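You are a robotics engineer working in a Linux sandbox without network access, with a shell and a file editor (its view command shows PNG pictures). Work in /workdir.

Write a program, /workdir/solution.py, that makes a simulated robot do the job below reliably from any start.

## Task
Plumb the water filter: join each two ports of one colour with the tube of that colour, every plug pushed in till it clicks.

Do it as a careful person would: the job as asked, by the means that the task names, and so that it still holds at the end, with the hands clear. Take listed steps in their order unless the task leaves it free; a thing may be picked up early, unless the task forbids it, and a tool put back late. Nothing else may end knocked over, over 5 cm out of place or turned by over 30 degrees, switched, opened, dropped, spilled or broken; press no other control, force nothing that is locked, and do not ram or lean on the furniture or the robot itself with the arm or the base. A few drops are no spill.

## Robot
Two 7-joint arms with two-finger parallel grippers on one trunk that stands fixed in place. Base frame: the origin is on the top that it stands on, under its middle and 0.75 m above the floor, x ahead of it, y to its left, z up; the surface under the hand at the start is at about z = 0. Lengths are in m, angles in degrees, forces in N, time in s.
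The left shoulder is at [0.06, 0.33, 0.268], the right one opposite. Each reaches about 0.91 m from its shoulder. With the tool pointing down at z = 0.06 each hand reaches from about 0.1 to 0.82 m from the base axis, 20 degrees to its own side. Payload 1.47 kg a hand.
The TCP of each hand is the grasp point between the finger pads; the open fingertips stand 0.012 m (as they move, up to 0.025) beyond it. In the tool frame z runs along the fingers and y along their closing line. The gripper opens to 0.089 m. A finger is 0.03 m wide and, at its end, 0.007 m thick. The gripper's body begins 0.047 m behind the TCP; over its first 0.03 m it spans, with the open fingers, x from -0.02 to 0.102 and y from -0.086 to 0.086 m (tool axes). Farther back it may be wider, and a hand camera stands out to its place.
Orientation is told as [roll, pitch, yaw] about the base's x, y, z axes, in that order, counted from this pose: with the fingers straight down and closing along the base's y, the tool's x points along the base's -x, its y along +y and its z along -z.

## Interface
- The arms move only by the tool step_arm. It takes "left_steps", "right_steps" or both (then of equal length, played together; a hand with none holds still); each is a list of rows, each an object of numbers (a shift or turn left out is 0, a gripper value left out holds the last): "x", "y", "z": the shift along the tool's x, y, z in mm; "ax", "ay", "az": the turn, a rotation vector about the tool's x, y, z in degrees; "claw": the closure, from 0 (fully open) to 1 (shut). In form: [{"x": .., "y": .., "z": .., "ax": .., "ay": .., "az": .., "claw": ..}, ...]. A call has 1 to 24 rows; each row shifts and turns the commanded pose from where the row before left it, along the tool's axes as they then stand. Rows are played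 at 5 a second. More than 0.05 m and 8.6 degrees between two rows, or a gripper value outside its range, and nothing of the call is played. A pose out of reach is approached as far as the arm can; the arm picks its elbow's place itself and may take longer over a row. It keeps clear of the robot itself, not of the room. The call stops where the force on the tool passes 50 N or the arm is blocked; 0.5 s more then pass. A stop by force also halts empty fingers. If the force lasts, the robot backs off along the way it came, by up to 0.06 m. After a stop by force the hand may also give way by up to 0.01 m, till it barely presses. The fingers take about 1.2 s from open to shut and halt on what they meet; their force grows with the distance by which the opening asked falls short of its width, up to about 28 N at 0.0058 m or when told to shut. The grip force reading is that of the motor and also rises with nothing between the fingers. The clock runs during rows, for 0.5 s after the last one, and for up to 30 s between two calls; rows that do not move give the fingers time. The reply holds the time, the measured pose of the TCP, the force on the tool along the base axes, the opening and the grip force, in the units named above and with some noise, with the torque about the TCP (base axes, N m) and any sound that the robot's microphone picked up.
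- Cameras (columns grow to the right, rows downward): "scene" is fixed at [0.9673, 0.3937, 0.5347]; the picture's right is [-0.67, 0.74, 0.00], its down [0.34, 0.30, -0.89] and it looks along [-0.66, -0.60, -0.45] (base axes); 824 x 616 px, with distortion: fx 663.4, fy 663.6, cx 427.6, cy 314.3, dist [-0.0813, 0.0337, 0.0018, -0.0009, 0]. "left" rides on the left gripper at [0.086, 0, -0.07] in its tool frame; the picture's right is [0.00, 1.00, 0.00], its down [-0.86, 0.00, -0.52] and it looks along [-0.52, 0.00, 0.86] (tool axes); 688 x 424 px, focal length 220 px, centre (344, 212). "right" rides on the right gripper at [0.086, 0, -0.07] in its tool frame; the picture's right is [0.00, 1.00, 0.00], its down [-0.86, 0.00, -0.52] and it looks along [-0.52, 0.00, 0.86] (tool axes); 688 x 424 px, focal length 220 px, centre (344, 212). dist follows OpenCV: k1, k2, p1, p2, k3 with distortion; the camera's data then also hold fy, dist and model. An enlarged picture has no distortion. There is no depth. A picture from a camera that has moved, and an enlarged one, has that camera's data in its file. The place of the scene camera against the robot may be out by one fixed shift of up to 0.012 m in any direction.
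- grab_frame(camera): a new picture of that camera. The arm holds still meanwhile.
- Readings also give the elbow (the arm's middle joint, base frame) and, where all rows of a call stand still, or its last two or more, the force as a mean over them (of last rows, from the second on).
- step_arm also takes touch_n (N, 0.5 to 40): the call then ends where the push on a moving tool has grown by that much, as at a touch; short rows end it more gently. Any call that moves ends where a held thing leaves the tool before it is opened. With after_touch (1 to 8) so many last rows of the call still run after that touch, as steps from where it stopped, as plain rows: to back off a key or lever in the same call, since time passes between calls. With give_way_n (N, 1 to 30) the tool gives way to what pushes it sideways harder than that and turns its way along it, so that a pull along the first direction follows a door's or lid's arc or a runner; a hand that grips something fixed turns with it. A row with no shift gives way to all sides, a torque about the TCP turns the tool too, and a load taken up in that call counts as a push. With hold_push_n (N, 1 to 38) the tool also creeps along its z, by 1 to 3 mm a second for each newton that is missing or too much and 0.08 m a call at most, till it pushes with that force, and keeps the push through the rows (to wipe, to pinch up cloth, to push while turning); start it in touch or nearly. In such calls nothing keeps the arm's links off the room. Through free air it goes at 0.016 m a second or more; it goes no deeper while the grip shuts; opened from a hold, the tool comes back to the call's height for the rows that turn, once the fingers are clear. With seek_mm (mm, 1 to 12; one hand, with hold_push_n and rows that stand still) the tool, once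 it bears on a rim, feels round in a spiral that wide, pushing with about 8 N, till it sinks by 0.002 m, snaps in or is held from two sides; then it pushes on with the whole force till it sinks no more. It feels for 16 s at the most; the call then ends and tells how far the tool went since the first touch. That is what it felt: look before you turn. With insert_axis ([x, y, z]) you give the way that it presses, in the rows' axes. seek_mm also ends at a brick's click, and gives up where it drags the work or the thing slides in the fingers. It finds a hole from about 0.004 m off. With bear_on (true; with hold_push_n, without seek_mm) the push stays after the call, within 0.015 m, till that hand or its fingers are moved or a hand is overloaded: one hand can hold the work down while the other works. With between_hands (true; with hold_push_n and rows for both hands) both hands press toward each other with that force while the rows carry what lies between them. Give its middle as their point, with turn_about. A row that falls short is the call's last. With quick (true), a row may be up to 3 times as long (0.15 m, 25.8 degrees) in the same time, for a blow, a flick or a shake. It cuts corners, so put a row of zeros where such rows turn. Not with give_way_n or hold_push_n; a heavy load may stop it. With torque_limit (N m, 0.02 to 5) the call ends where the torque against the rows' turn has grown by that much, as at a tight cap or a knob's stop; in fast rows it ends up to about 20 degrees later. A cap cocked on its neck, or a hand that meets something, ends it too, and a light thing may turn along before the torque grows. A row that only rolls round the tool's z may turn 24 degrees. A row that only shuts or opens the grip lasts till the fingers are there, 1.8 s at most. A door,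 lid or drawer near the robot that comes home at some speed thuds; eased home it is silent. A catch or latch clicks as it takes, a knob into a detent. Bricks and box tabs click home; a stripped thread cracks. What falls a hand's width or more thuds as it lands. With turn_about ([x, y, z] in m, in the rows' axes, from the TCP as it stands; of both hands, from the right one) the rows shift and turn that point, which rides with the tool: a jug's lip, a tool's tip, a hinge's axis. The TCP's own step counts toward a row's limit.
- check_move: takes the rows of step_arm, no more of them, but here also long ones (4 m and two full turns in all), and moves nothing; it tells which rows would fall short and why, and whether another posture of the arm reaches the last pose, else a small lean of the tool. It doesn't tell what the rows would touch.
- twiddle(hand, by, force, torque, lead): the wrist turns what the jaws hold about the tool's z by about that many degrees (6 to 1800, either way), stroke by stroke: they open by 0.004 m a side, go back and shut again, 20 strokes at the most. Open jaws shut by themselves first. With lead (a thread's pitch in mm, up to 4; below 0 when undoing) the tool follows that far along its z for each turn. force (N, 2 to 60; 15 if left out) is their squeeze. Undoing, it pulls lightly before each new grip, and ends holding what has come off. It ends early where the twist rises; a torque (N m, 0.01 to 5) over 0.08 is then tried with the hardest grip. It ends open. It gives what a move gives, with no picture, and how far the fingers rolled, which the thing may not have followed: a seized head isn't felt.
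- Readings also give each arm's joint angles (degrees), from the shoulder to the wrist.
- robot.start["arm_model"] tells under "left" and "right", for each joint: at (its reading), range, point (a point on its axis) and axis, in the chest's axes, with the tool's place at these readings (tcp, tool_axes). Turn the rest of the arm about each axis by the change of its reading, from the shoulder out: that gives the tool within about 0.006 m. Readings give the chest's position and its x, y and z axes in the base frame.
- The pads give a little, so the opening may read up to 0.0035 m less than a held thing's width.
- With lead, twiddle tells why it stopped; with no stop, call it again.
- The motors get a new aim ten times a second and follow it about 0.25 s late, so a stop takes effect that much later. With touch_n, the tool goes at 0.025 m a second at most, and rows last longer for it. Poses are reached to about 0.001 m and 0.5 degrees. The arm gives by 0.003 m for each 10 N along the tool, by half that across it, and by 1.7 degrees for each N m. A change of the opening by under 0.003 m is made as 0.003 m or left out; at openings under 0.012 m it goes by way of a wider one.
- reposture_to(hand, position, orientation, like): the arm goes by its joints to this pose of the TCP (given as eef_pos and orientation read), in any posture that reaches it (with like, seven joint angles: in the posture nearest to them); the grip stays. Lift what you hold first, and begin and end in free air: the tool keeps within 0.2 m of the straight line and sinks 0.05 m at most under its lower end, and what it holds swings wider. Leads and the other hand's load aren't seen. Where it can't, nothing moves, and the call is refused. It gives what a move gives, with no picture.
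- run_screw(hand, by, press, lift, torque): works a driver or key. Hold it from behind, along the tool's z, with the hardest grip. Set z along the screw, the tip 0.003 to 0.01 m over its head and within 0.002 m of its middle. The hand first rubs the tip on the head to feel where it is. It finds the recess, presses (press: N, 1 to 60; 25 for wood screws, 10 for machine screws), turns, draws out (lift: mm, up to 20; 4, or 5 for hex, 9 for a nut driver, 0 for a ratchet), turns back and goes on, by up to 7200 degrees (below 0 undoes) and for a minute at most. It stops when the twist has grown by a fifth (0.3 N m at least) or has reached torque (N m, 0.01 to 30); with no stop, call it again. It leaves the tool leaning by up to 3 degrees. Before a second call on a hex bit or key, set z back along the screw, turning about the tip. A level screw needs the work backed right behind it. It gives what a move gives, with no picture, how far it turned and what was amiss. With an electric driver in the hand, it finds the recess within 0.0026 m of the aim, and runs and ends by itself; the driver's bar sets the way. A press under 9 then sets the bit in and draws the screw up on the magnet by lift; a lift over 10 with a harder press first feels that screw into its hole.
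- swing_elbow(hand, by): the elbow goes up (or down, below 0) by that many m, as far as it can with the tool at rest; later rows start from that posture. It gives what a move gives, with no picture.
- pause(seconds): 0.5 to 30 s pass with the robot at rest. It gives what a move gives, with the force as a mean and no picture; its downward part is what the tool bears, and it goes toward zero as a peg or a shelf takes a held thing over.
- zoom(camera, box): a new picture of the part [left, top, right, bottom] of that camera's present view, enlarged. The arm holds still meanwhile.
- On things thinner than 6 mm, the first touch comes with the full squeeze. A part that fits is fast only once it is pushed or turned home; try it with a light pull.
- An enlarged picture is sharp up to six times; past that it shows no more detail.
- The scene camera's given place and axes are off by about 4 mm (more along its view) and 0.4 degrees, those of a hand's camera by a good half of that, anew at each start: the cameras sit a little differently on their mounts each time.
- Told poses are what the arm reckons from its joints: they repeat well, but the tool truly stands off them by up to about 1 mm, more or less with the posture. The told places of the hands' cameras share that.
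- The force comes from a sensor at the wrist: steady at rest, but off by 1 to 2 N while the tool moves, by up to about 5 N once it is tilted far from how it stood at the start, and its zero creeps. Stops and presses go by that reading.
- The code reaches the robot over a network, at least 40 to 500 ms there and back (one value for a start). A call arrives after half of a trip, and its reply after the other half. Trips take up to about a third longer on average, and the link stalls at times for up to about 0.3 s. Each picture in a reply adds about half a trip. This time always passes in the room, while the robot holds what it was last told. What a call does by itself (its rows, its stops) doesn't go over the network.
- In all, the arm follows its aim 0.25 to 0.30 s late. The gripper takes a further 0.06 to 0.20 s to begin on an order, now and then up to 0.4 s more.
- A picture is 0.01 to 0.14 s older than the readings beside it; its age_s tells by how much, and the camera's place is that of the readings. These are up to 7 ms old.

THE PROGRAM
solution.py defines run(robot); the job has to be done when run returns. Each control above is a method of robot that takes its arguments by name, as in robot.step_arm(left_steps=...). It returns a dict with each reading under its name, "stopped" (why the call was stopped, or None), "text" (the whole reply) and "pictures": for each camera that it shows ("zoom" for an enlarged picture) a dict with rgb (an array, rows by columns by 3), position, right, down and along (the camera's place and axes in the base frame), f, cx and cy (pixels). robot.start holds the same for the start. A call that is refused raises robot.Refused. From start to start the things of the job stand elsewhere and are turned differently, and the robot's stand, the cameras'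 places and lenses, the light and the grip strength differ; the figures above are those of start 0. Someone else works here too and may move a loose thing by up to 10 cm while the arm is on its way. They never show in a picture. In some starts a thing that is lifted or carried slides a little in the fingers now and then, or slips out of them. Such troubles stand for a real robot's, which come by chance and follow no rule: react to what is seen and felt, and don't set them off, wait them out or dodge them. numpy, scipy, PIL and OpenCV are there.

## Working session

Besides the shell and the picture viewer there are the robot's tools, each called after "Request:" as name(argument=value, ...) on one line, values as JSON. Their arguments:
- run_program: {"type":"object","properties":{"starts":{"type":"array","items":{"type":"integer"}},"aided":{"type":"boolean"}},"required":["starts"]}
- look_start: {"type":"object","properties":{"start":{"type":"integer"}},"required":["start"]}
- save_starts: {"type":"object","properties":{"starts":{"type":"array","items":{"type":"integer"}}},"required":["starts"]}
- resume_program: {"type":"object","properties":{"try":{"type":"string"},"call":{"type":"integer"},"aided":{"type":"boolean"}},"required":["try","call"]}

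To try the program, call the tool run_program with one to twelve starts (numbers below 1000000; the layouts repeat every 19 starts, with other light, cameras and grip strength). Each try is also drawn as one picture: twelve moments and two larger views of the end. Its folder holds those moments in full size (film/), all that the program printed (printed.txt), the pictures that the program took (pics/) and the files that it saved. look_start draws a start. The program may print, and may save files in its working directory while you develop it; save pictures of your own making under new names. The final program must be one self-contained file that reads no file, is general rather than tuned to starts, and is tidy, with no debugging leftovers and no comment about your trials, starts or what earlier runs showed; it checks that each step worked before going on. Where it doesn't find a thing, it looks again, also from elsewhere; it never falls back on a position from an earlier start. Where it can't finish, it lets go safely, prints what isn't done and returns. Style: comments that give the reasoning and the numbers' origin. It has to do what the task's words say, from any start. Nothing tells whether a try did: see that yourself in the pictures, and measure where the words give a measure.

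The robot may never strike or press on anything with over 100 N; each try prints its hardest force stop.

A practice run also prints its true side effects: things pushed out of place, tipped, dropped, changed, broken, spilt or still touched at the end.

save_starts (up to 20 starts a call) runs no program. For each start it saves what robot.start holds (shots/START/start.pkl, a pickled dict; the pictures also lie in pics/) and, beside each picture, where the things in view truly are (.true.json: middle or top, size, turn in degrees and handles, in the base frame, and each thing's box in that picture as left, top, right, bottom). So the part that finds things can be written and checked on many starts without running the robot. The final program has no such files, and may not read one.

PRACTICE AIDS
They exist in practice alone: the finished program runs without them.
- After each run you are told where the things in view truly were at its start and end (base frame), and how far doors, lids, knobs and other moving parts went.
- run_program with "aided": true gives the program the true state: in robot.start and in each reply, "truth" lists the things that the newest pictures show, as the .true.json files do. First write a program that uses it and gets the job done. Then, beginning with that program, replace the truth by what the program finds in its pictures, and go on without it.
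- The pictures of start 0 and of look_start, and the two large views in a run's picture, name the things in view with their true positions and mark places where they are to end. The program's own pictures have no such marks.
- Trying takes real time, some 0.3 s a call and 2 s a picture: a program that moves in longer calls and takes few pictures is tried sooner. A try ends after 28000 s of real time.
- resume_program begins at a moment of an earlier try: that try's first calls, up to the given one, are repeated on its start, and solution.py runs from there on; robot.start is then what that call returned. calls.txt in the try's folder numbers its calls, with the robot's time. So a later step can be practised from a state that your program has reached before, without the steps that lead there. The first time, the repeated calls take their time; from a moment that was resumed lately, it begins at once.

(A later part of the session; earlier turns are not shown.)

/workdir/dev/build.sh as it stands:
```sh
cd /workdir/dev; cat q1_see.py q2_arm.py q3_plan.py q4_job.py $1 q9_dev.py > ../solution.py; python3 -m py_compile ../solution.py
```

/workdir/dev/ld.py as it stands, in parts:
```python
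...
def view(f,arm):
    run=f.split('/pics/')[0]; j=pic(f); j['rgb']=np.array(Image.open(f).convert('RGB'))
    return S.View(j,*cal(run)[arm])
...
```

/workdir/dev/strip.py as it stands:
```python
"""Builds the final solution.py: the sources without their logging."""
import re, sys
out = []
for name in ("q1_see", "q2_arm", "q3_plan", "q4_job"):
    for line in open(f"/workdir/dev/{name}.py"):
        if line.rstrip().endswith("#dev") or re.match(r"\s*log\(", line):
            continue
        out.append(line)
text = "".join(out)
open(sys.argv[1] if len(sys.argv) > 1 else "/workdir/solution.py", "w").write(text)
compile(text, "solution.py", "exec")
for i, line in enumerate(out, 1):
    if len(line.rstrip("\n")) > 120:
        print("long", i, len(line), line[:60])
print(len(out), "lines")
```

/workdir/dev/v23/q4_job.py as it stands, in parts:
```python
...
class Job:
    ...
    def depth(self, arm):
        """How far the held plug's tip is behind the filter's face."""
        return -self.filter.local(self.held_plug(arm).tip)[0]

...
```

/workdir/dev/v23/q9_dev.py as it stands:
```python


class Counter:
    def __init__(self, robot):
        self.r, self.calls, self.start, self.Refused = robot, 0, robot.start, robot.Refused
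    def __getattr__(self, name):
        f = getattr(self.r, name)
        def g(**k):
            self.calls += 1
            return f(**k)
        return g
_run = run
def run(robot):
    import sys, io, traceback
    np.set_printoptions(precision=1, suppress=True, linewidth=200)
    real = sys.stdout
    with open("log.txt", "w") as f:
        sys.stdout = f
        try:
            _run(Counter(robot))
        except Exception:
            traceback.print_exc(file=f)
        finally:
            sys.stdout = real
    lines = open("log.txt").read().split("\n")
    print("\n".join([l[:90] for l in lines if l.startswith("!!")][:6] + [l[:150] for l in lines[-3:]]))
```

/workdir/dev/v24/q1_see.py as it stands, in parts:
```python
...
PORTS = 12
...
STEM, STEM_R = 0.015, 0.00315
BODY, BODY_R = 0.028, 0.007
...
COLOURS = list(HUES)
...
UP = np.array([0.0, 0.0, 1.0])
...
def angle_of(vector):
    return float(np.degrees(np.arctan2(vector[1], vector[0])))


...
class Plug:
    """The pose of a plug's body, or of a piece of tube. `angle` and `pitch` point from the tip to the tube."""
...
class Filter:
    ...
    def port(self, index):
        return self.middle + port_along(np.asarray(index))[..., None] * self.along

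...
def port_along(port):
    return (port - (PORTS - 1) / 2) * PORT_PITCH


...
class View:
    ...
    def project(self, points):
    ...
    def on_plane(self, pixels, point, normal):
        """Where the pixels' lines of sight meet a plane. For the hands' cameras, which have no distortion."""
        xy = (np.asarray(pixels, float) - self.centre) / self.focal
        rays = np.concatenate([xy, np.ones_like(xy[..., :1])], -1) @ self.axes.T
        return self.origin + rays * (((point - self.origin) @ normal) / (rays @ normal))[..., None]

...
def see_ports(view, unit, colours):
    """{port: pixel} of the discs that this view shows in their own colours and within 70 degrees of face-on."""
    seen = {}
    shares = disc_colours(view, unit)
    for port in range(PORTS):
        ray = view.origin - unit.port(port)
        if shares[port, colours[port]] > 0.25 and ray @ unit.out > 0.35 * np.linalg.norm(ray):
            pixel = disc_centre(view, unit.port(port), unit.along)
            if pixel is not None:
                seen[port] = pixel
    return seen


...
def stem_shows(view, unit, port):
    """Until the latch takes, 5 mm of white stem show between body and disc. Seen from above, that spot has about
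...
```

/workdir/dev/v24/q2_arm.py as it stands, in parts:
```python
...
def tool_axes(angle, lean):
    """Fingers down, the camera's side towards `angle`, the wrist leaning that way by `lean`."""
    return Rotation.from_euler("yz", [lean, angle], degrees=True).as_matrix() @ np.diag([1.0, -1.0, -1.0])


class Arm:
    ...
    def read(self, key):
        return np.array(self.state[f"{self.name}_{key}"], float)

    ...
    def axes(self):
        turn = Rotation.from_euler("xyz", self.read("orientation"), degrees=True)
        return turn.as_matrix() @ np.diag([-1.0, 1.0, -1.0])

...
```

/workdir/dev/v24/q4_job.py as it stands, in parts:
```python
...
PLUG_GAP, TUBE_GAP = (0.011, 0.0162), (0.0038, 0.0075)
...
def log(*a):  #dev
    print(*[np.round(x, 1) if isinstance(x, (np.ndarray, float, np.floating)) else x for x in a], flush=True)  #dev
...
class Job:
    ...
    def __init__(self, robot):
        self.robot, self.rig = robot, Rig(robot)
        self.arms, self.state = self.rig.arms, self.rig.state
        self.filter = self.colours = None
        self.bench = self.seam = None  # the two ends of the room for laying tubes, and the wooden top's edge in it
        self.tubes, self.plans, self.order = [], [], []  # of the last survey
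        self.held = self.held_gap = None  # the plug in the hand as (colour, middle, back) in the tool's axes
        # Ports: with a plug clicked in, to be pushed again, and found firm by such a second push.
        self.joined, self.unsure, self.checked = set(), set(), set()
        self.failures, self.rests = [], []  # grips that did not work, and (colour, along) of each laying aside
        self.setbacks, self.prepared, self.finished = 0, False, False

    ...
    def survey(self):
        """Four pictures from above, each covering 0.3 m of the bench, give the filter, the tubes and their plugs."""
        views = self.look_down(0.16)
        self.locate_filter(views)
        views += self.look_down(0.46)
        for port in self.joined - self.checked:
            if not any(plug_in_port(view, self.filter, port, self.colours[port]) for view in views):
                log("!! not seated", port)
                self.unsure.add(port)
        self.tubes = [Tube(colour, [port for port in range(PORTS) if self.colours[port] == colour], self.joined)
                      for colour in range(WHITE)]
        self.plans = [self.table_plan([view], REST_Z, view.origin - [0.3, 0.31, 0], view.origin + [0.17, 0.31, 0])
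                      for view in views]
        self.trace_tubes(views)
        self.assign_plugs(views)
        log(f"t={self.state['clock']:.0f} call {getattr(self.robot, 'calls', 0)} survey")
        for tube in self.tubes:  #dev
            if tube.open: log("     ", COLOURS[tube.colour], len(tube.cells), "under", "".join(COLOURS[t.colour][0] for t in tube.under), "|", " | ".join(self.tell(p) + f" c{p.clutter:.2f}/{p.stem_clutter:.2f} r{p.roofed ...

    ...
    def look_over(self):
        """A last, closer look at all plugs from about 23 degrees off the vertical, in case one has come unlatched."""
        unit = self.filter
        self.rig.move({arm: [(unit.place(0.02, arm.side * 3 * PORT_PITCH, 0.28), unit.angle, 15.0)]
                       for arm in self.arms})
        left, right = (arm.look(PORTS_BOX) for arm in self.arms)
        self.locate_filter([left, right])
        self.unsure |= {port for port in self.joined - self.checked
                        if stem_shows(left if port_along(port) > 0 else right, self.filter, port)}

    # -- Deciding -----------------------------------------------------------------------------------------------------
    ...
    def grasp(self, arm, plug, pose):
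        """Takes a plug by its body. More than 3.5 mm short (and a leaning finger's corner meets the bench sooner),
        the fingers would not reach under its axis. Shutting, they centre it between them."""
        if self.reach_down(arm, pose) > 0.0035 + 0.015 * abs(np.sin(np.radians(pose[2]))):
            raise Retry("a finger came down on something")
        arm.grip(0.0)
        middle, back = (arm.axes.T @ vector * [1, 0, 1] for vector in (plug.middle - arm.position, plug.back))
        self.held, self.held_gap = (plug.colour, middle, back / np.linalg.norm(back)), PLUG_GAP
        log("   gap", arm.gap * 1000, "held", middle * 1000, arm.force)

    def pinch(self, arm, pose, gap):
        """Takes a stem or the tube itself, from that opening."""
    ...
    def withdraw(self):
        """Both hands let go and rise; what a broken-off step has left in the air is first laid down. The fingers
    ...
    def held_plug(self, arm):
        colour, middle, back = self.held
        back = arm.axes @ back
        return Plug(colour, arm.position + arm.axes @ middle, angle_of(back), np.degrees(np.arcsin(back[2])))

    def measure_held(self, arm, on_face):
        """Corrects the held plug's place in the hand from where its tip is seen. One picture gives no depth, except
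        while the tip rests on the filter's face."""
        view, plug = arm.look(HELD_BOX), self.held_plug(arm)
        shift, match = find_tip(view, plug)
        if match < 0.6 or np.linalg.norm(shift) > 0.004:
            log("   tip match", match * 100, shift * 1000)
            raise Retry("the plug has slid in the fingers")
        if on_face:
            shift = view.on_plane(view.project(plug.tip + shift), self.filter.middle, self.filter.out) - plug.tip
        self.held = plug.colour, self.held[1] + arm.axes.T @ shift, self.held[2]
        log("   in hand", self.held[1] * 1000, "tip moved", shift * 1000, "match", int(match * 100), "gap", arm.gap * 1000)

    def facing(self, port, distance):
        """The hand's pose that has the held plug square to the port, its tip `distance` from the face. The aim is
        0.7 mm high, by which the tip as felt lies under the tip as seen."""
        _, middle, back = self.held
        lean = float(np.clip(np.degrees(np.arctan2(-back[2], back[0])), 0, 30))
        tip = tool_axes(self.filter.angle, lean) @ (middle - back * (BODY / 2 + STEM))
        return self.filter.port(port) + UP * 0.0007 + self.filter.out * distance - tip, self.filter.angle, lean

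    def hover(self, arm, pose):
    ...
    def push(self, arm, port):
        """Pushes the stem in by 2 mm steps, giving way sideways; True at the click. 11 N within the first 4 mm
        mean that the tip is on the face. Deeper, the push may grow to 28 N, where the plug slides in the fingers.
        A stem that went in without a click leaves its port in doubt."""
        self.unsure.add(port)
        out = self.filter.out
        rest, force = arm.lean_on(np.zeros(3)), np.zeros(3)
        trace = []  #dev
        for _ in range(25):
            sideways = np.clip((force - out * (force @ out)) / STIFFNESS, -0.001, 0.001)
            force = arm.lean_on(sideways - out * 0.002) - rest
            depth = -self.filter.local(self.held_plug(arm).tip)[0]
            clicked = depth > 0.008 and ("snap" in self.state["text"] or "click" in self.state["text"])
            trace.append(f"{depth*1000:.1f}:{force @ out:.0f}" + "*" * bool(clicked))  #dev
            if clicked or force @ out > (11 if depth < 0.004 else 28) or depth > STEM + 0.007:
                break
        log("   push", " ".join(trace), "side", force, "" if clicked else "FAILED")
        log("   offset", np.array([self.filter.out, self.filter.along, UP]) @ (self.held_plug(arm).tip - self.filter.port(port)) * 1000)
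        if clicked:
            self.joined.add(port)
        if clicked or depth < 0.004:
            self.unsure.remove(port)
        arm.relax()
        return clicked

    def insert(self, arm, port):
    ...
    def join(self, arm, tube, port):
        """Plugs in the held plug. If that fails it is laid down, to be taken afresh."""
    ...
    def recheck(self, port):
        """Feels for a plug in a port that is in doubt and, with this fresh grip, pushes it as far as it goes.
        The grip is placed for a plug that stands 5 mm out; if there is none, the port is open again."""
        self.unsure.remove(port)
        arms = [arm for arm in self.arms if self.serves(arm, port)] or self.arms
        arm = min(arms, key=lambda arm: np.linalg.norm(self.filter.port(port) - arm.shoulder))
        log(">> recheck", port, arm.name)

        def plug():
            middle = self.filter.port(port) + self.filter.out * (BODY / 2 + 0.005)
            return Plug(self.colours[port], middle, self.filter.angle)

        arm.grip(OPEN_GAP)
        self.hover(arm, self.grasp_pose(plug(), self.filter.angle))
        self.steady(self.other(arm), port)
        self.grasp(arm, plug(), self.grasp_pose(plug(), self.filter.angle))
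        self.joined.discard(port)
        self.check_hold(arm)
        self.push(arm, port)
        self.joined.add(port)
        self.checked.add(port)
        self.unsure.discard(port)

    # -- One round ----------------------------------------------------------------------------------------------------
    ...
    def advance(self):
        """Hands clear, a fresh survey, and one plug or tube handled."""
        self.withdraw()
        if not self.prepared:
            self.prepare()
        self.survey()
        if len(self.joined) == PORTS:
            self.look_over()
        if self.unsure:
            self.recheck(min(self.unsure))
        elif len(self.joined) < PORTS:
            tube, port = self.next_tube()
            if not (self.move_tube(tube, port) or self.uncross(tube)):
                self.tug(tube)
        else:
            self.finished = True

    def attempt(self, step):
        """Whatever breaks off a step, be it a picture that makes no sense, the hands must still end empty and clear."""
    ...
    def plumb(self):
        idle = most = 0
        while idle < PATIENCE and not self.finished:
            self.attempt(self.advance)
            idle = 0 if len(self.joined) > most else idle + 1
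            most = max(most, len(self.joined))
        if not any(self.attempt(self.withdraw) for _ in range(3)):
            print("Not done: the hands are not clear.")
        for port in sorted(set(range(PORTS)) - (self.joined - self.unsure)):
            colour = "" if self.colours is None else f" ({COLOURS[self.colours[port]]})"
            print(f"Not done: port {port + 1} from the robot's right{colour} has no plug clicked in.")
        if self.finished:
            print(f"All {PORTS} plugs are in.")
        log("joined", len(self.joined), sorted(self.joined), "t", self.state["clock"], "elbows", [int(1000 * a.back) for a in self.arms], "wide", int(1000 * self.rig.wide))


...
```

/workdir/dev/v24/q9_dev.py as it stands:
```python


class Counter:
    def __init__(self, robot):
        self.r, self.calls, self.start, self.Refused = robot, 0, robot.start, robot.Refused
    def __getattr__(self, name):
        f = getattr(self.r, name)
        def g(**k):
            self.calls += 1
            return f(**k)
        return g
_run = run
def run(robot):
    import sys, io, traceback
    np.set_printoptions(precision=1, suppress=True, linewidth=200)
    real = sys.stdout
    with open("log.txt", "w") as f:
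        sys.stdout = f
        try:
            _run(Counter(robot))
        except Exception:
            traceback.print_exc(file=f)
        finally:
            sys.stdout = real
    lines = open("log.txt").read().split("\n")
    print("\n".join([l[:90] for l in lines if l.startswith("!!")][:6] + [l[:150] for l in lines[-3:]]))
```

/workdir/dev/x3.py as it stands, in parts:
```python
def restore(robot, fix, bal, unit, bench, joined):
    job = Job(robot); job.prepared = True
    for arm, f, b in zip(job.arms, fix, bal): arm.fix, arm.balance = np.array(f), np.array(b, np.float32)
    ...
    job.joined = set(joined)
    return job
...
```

```bash
cd /workdir && python3 - <<'EOF'
p='dev/q4_job.py'; s=open(p).read()
def rep(a,b):
    global s
    assert s.count(a)==1,(s.count(a),a)
    s=s.replace(a,b)
rep("""        self.held = self.held_gap = None  # the plug in the hand as (colour, middle, back) in the tool's axes
""","""        self.held = None  # the plug in the hand as (colour, tip, back), in the tool's axes
        self.held_gap = None  # the range of openings that shows that it is still there
""")
rep("""        middle, back = (arm.axes.T @ vector * [1, 0, 1] for vector in (plug.middle - arm.position, plug.back))
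        self.held, self.held_gap = (plug.colour, middle, back / np.linalg.norm(back)), PLUG_GAP
        log("   gap", arm.gap * 1000, "held", middle * 1000, arm.force)
""","""        middle, back = (arm.axes.T @ vector * [1, 0, 1] for vector in (plug.middle - arm.position, plug.back))
        back /= np.linalg.norm(back)
        self.held, self.held_gap = (plug.colour, middle - back * (BODY / 2 + STEM), back), PLUG_GAP
        log("   gap", arm.gap * 1000, "held", middle * 1000, arm.force)
""")
rep("""        colour, middle, back = self.held
        back = arm.axes @ back
        return Plug(colour, arm.position + arm.axes @ middle, angle_of(back), np.degrees(np.arcsin(back[2])))
""","""        colour, tip, back = self.held
        middle, back = arm.position + arm.axes @ (tip + back * (BODY / 2 + STEM)), arm.axes @ back
        return Plug(colour, middle, angle_of(back), np.degrees(np.arcsin(back[2])))
""")
rep('''        """Corrects the held plug's place in the hand from where its tip is seen. One picture gives no depth, except
        while the tip rests on the filter's face."""
''','''        """Corrects the held plug's pose in the hand from where its tip is seen. One picture gives no depth. But the
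        views from above fixed the plug's place along its axis well and its pitch least well, so the tip is taken to
        be off across that axis, by a tilt about the body's rear. A tip that rests on the face has its depth from it."""
''')
rep("""        if on_face:
            shift = view.on_plane(view.project(plug.tip + shift), self.filter.middle, self.filter.out) - plug.tip
        self.held = plug.colour, self.held[1] + arm.axes.T @ shift, self.held[2]
        log("   in hand", self.held[1] * 1000, "tip moved", shift * 1000, "match", int(match * 100), "gap", arm.gap * 1000)
""","""        plane = (self.filter.middle, self.filter.out) if on_face else (plug.tip, plug.back)
        tip = view.on_plane(view.project(plug.tip + shift), *plane)
        back = arm.axes.T @ (plug.middle + plug.back * BODY / 2 - tip) * [1, 0, 1]
        self.held = plug.colour, arm.axes.T @ (tip - arm.position), back / np.linalg.norm(back)
        log("   in hand", self.held[1] * 1000, "tip moved", (tip - plug.tip) * 1000, "match", int(match * 100), "gap", arm.gap * 1000, "pitch", plug.pitch, self.held_plug(arm).pitch, "lean", arm.lean)
""")
rep("""        _, middle, back = self.held
        lean = float(np.clip(np.degrees(np.arctan2(-back[2], back[0])), 0, 30))
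        tip = tool_axes(self.filter.angle, lean) @ (middle - back * (BODY / 2 + STEM))
        return self.filter.port(port) + UP * 0.0007 + self.filter.out * distance - tip, self.filter.angle, lean
""","""        _, tip, back = self.held
        angle, lean = self.filter.angle, float(np.clip(np.degrees(np.arctan2(-back[2], back[0])), 0, 30))
        goal = self.filter.port(port) + UP * 0.0007 + self.filter.out * distance
        return goal - tool_axes(angle, lean) @ tip, angle, lean
""")
open(p,'w').write(s)
EOF
cat dev/x3.py; cat > dev/mkres.py <<'EOF'
# writes dev/xr.py: resume from a survey of an earlier run.  mkres.py run rounds
import sys,re,json
run,rounds=sys.argv[1],int(sys.argv[2])
T=open(f'runs/{run}/log.txt').read().split('\n')
fix={m[1]:(json.loads(m[2]),json.loads(m[3])) for l in T if (m:=re.match(r'(left|right) fix (\[.*?\]) bal (\[.*?\])',l))}
bench=[float(x)/1000 for x in re.search(r'bench \[(.*?)\]','\n'.join(T))[1].split()]
call=int(sys.argv[3]); joined=[]
for l in T:
    if m:=re.match(r'   filter \[(.*?)\] (\S+) \[\d+, \d+\]',l): x=[float(t) for t in m[1].split()]; u=(x[0]/1000,x[1]/1000,float(m[2]))
    if m:=re.match(r'(?:   HOME|>> recheck) (\d+)',l): joined.append(int(m[1]))
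    if (m:=re.match(r't=(\d+) call (\d+)',l)) and int(m[2])>=call: break
open('dev/xr.py','w').write(open('dev/x2.py').read()+f'''
def run(robot):
    job = restore(robot, {[fix[a][0] for a in ('left','right')]}, {[fix[a][1] for a in ('left','right')]}, {u}, {bench}, {joined})
    for _ in range({rounds}):
        if not job.finished: job.attempt(job.advance)
    job.withdraw()
''')
print(u,bench,joined)
EOF
python3 dev/mkres.py 024_start76 1 268 && sh dev/build.sh xr.py
```

```text
def restore(robot, fix, bal, unit, bench, joined):
    job = Job(robot); job.prepared = True
    for arm, f, b in zip(job.arms, fix, bal): arm.fix, arm.balance = np.array(f), np.array(b, np.float32)
    job.filter = Filter(*unit); job.colours = np.array(['roygbp'.index(c) for c in 'oyygorbgrpbp'])
    job.bench = np.array([job.filter.place(0.1, e, 0.0) for e in (bench[1] - 0.27, bench[0])]); job.seam = job.filter.place(0.1, bench[1], 0.0)
    job.joined = set(joined)
    return job
def run(robot):
    if "arm_model" not in robot.start:
        robot.start["arm_model"] = {n: {"point": [[0.06, s * 0.33, 0]], "axis": [[0, 0, 1]] * 7} for n, s in (("left", 1), ("right", -1))}
        log("!! no model")
    job = restore(robot, ([-6e-05, 0.00274, 0.00241, 0.00435, 0.00132, 0.00209], [0.0004, -0.00247, -0.00097, -0.00051, 0.0017, -0.00186]),
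                  ([0.986, 0.991, 1.041], [0.989, 0.995, 1.032]), (0.2885, 0.0523, -3.2), (0.76, -0.45), [3, 5, 6, 8, 9, 10, 11])
    DOUBT[9] = "fake"
    job.look_down(0.25)
    for a in job.arms:
        job.rig.call("swing_elbow", hand=a.name, by=-0.02); job.rig.adopt_measured_poses()
        log("swung", a.read("joint angles"), a.read("elbow") * 1000, job.state["text"][:200])
        job.rig.call("swing_elbow", hand=a.name, by=0.1); job.rig.adopt_measured_poses()
        log("up", a.read("joint angles"), a.read("elbow") * 1000, job.state["text"][:200])
    job.plumb()
(0.31610000000000005, -0.184, 2.0) [0.73, -0.48] [2, 1, 4]
```

Request:
resume_program(try="024_start76", call=268)

```text
start 76: the program ran to its end; ended at 533 s after 54 calls; force stops 0; side effects: none; picture: runs/025_start76/film.png
truly, at the start (base frame, m): green tube middle [0.634, -0.363, 0.003]; green plug middle [0.533, -0.409, 0.007], turned 99.0 degrees; green plug middle [0.524, -0.35, 0.007], turned 99.0 degrees; red tube middle [0.48, -0.38, 0.01]; red plug middle [0.383, -0.431, 0.007], turned 102.0 degrees; red plug middle [0.371, -0.372, 0.007], turned 102.0 degrees; orange tube middle [0.577, -0.219, 0.005]; orange plug middle [0.466, -0.215, 0.007], turned -75.0 degrees; orange plug middle [0.485, -0.284, 0.007], turned -71.0 degrees; blue tube middle [0.522, -0.081, 0.004]; blue plug middle [0.412, -0.067, 0.007], turned 66.0 degrees; blue plug middle [0.436, -0.011, 0.007], turned 67.0 degrees; yellow tube middle [0.579, 0.036, 0.004]; yellow plug middle [0.474, 0.014, 0.008], turned -63.0 degrees; yellow plug middle [0.488, -0.02, 0.009], turned -74.0 degrees; purple tube middle [0.5, 0.149, 0.004]
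truly, at the end (base frame, m): green tube middle [0.634, -0.363, 0.003]; green plug middle [0.533, -0.409, 0.007], turned 99.0 degrees; green plug middle [0.524, -0.35, 0.007], turned 99.0 degrees; red tube middle [0.512, -0.58, 0.005]; red plug middle [0.416, -0.634, 0.007], turned 103.0 degrees; red plug middle [0.401, -0.562, 0.007], turned 95.0 degrees; orange tube middle [0.417, -0.384, 0.041]; orange plug middle [0.325, -0.271, 0.042], turned -90.0 degrees; orange plug middle [0.334, -0.502, 0.042], turned -87.0 degrees; blue tube middle [0.522, -0.081, 0.004]; blue plug middle [0.412, -0.067, 0.007], turned 66.0 degrees; blue plug middle [0.436, -0.011, 0.007], turned 67.0 degrees; yellow tube middle [0.435, -0.412, 0.032]; yellow plug middle [0.33, -0.387, 0.042], turned -88.0 degrees; yellow plug middle [0.332, -0.445, 0.042], turned -88.0 degrees; purple tube middle [0.5, 0.149, 0.004]
   offset [-14.4  -0.6   0.2]
   HOME 0
```

```bash
cd /workdir && grep -E "close|gap|push|offset" runs/025_start76/log.txt | cut -c1-200; grep -E "^t=|^>>|^!!" runs/024_start81/log.txt | grep -B2 "no click"; grep -E "^t=|^>>|^!!" runs/024_start87/log.txt | grep -B2 "no click"; grep -E "^t=|^>>|^!!" runs/024_start84/log.txt | grep -B2 "slid"
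```

```text
   close o d29 s-144 a0 q0.00 z 9.1 pitch -6.2
   gap 13.3 held [-4.6 -0.  20. ] [ 0.1 -0.2  0.4]
   in hand [-33.3  -0.7  25.8] tip moved [-0.   0.7 -4. ] match 96 gap 13.3 pitch -0.1 5.3 lean 3.6
   push -1.5:-0 0.1:0 0.3:4 3.0:3 3.6:5 6.9:3 7.4:5 8.3:8 8.5:10 9.1:12 9.4:15 9.8:18 10.1:21 14.4:17* side [17.2  1.1 -0.2] 
   offset [-14.4  -0.6   0.2]
t=781 call 446 survey
>> y d30 s-193 a-10 q0.96 right cost -0.29 to 2
!! the stem went in, but no click was heard
t=959 call 602 survey
>> b d29 s190 a12 q0.86 left cost -0.22 to 6
!! the stem went in, but no click was heard
t=1057 call 594 survey
>> o d30 s-232 a-24 q0.97 right cost -0.13 to 4
!! the plug has slid in the fingers
```

```bash
cd /workdir && python3 - <<'EOF'
p='dev/q4_job.py'; s=open(p).read()
def rep(a,b):
    global s
    assert s.count(a)==1,(s.count(a),a)
    s=s.replace(a,b)
rep("""        # Ports: with a plug clicked in, to be pushed again, and found firm by such a second push.
        self.joined, self.unsure, self.checked = set(), set(), set()
""","""        self.joined, self.unsure = set(), set()  # ports with a plug in, and those where it may not be home
        self.rechecks = []  # a joined port for each time that its plug looked wrong and was pushed again
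""")
rep("""        for port in self.joined - self.checked:
            if not any(plug_in_port""","""        self.unsure -= self.joined
        for port in self.joined:
            if not any(plug_in_port""")
rep("""        self.unsure |= {port for port in self.joined - self.checked
                        if stem_shows(left if port_along(port) > 0 else right, self.filter, port)}
""","""        for port in range(PORTS):
            if stem_shows(left if port_along(port) > 0 else right, self.filter, port):
                self.unsure.add(port)
""")
rep("""        self.unsure.remove(port)
        arms = [arm""","""        self.unsure.remove(port)
        if port in self.joined:
            self.rechecks.append(port)
        arms = [arm""")
rep("""        self.checked.add(port)
        self.unsure.discard(port)
""","")
rep("""        if self.unsure:
            self.recheck(min(self.unsure))
        elif""","""        # Each further push may shift the filter by 0.012 m, so a plug that still looks wrong after two is left.
        doubtful = [port for port in self.unsure if port not in self.joined or self.rechecks.count(port) < 2]
        if doubtful:
            self.recheck(min(doubtful))
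        elif""")
rep("""        for port in sorted(set(range(PORTS)) - (self.joined - self.unsure)):
            colour = "" if self.colours is None else f" ({COLOURS[self.colours[port]]})"
            print(f"Not done: port {port + 1} from the robot's right{colour} has no plug clicked in.")
        if self.finished:
            print(f"All {PORTS} plugs are in.")
""","""        missing = sorted(set(range(PORTS)) - (self.joined - self.unsure))
        for port in missing:
            colour = "" if self.colours is None else f" ({COLOURS[self.colours[port]]})"
            print(f"Not done: port {port + 1} from the robot's right{colour} has no plug that is surely home.")
        if not missing:
            print(f"All {PORTS} plugs are in.")
""")
open(p,'w').write(s)
EOF
grep -n "checked" dev/q*.py; sed -n '/def recheck/,/# -- One round/p' dev/q4_job.py; python3 dev/mkres.py 024_start81 2 446 && sh dev/build.sh xr.py
```

```text
    def recheck(self, port):
        """Feels for a plug in a port that is in doubt and, with this fresh grip, pushes it as far as it goes.
        The grip is placed for a plug that stands 5 mm out; if there is none, the port is open again."""
        self.unsure.remove(port)
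        if port in self.joined:
            self.rechecks.append(port)
        arms = [arm for arm in self.arms if self.serves(arm, port)] or self.arms
        arm = min(arms, key=lambda arm: np.linalg.norm(self.filter.port(port) - arm.shoulder))
        log(">> recheck", port, arm.name)

        def plug():
            middle = self.filter.port(port) + self.filter.out * (BODY / 2 + 0.005)
            return Plug(self.colours[port], middle, self.filter.angle)

        arm.grip(OPEN_GAP)
        self.hover(arm, self.grasp_pose(plug(), self.filter.angle))
        self.steady(self.other(arm), port)
        self.grasp(arm, plug(), self.grasp_pose(plug(), self.filter.angle))
        self.joined.discard(port)
        self.check_hold(arm)
        self.push(arm, port)
        self.joined.add(port)

    # -- One round ----------------------------------------------------------------------------------------------------
(0.29669999999999996, 0.049100000000000005, -4.8) [0.76, -0.45] [5, 8, 3, 7, 0, 4, 1]
```

Request:
resume_program(try="024_start81", call=446)

```text
start 81: the program ran to its end; ended at 889 s after 71 calls; force stops 0; side effects: none; picture: runs/026_start81/film.png
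truly, at the start (base frame, m): green tube middle [0.482, -0.237, 0.004]; green plug middle [0.371, -0.238, 0.007], turned 74.0 degrees; green plug middle [0.387, -0.18, 0.007], turned 74.0 degrees; red tube middle [0.474, -0.081, 0.004]; red plug middle [0.372, -0.122, 0.007], turned 96.0 degrees; red plug middle [0.366, -0.062, 0.007], turned 96.0 degrees; orange tube middle [0.516, 0.049, 0.004]; orange plug middle [0.419, -0.001, 0.007], turned 102.0 degrees; orange plug middle [0.406, 0.058, 0.007], turned 102.0 degrees; blue tube middle [0.475, 0.17, 0.004]; blue plug middle [0.367, 0.15, 0.007], turned 85.0 degrees; blue plug middle [0.372, 0.21, 0.007], turned 85.0 degrees; yellow tube middle [0.501, 0.285, 0.004]; yellow plug middle [0.399, 0.245, 0.007], turned 96.0 degrees; yellow plug middle [0.393, 0.305, 0.007], turned 96.0 degrees; purple tube middle [0.53, 0.455, 0.004]
truly, at the end (base frame, m): green tube middle [0.389, 0.012, 0.032]; green plug middle [0.292, -0.095, 0.042], turned 88.0 degrees; green plug middle [0.31, 0.134, 0.042], turned 83.0 degrees; red tube middle [0.404, 0.098, 0.027]; red plug middle [0.301, 0.02, 0.042], turned 87.0 degrees; red plug middle [0.315, 0.193, 0.042], turned 84.0 degrees; orange tube middle [0.374, -0.161, 0.034]; orange plug middle [0.277, -0.269, 0.042], turned 87.0 degrees; orange plug middle [0.296, -0.039, 0.042], turned 83.0 degrees; blue tube middle [0.519, 0.565, 0.004]; blue plug middle [0.408, 0.543, 0.007], turned 84.0 degrees; blue plug middle [0.419, 0.617, 0.007], turned 79.0 degrees; yellow tube middle [0.389, -0.192, 0.035]; yellow plug middle [0.282, -0.212, 0.042], turned 85.0 degrees; yellow plug middle [0.286, -0.154, 0.042], turned 85.0 degrees; purple tube middle [0.53, 0.455, 0.004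]
!! stopped in row 6 (left hand): the held thing left the tool; the commanded pose is now t
!! stopped in row 6 (left hand): the held thing left the tool; the commanded pose is now the measured one
Setback at 882 s: stopped in row 6 (left hand): the held thing left the tool; the commanded pose is now the measured one
```

```bash
cd /workdir && grep -E "close|gap|push|offset" runs/026_start81/log.txt | cut -c1-200; python3 dev/mkres.py 024_start87 1 602 && sh dev/build.sh xr.py
```

```text
   close y d31 s-193 a-7 q0.00 z 9.1 pitch 11.2
   gap 14.7 held [-5.4  0.  17.3] [ 0.4 -0.4 -0.1]
   in hand [-33.9  -0.8  22.8] tip moved [ 0.1  0.8 -1. ] match 95 gap 14.7 pitch -0.2 1.1 lean 8.9
   push -0.9:-0 1.1:0 2.6:2 3.8:4 4.3:5 7.7:4 8.1:6 8.9:9 9.6:12 10.2:14 14.4:10* side [10.  -1.   1.4] 
   offset [-14.4   0.2   0.4]
   close b d86 s572 a-9 q0.00 z 7.0 pitch 1.2
   gap 14.7 held [-4.8 -0.  19.2] [-0.1 -0.3  1.3]
(0.31930000000000003, -0.0714, -2.5) [0.725, -0.48] [0, 4, 1, 2, 7, 3, 5, 8, 10]
```

Request:
resume_program(try="024_start87", call=602)

```text
start 87: the program ran to its end; ended at 1015 s after 42 calls; force stops 0; side effects: none; picture: runs/027_start87/film.png
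truly, at the start (base frame, m): green tube middle [0.606, -0.344, 0.005]; green plug middle [0.505, -0.397, 0.007], turned 101.0 degrees; green plug middle [0.497, -0.314, 0.007], turned 92.0 degrees; red tube middle [0.552, -0.27, 0.007]; red plug middle [0.45, -0.238, 0.007], turned 54.0 degrees; red plug middle [0.476, -0.186, 0.007], turned 57.0 degrees; orange tube middle [0.566, -0.113, 0.004]; orange plug middle [0.456, -0.117, 0.007], turned 76.0 degrees; orange plug middle [0.47, -0.059, 0.007], turned 76.0 degrees; blue tube middle [0.481, -0.007, 0.004]; blue plug middle [0.371, -0.019, 0.007], turned 80.0 degrees; blue plug middle [0.381, 0.04, 0.007], turned 80.0 degrees; yellow tube middle [0.555, 0.118, 0.004]; yellow plug middle [0.452, 0.081, 0.007], turned 94.0 degrees; yellow plug middle [0.447, 0.141, 0.007], turned 94.0 degrees; purple tube middle [0.535, 0.259, 0.004]
truly, at the end (base frame, m): green tube middle [0.411, -0.106, 0.032]; green plug middle [0.318, -0.216, 0.042], turned 90.0 degrees; green plug middle [0.328, 0.014, 0.042], turned 85.0 degrees; red tube middle [0.425, -0.018, 0.031]; red plug middle [0.323, -0.101, 0.042], turned 90.0 degrees; red plug middle [0.33, 0.072, 0.042], turned 87.0 degrees; orange tube middle [0.402, -0.279, 0.029]; orange plug middle [0.311, -0.39, 0.042], turned 90.0 degrees; orange plug middle [0.321, -0.16, 0.042], turned 85.0 degrees; blue tube middle [0.418, 0.068, 0.036]; blue plug middle [0.326, -0.043, 0.042], turned 88.0 degrees; blue plug middle [0.335, 0.188, 0.042], turned 85.0 degrees; yellow tube middle [0.419, -0.309, 0.031]; yellow plug middle [0.313, -0.333, 0.042], turned 88.0 degrees; yellow plug middle [0.316, -0.275, 0.042], turned 88.0 degrees; purple tube middle [0.535, 0.259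, 0.004]
   offset [-15.2  -0.4   0.5]
   HOME 6
```

```bash
cd /workdir && grep -E "push" runs/027_start87/log.txt | cut -c1-200; python3 dev/strip.py /tmp/final.py; python3 dev/lint.py /tmp/final.py | grep -v "self"; sh dev/build.sh; cp solution.py dev/sol_028.py; mkdir -p dev/v28; cp dev/q*.py dev/v28/
```

```text
   push -0.9:-0 1.3:0 2.6:2 3.6:3 4.4:5 7.5:5 8.3:5 9.0:8 9.1:11 10.0:12 10.3:13 10.8:16 11.0:19 15.2:15* side [15.5  0.4  0.6] 
1615 lines
unused ['__init__', 'run']
attr? seen values 493
```

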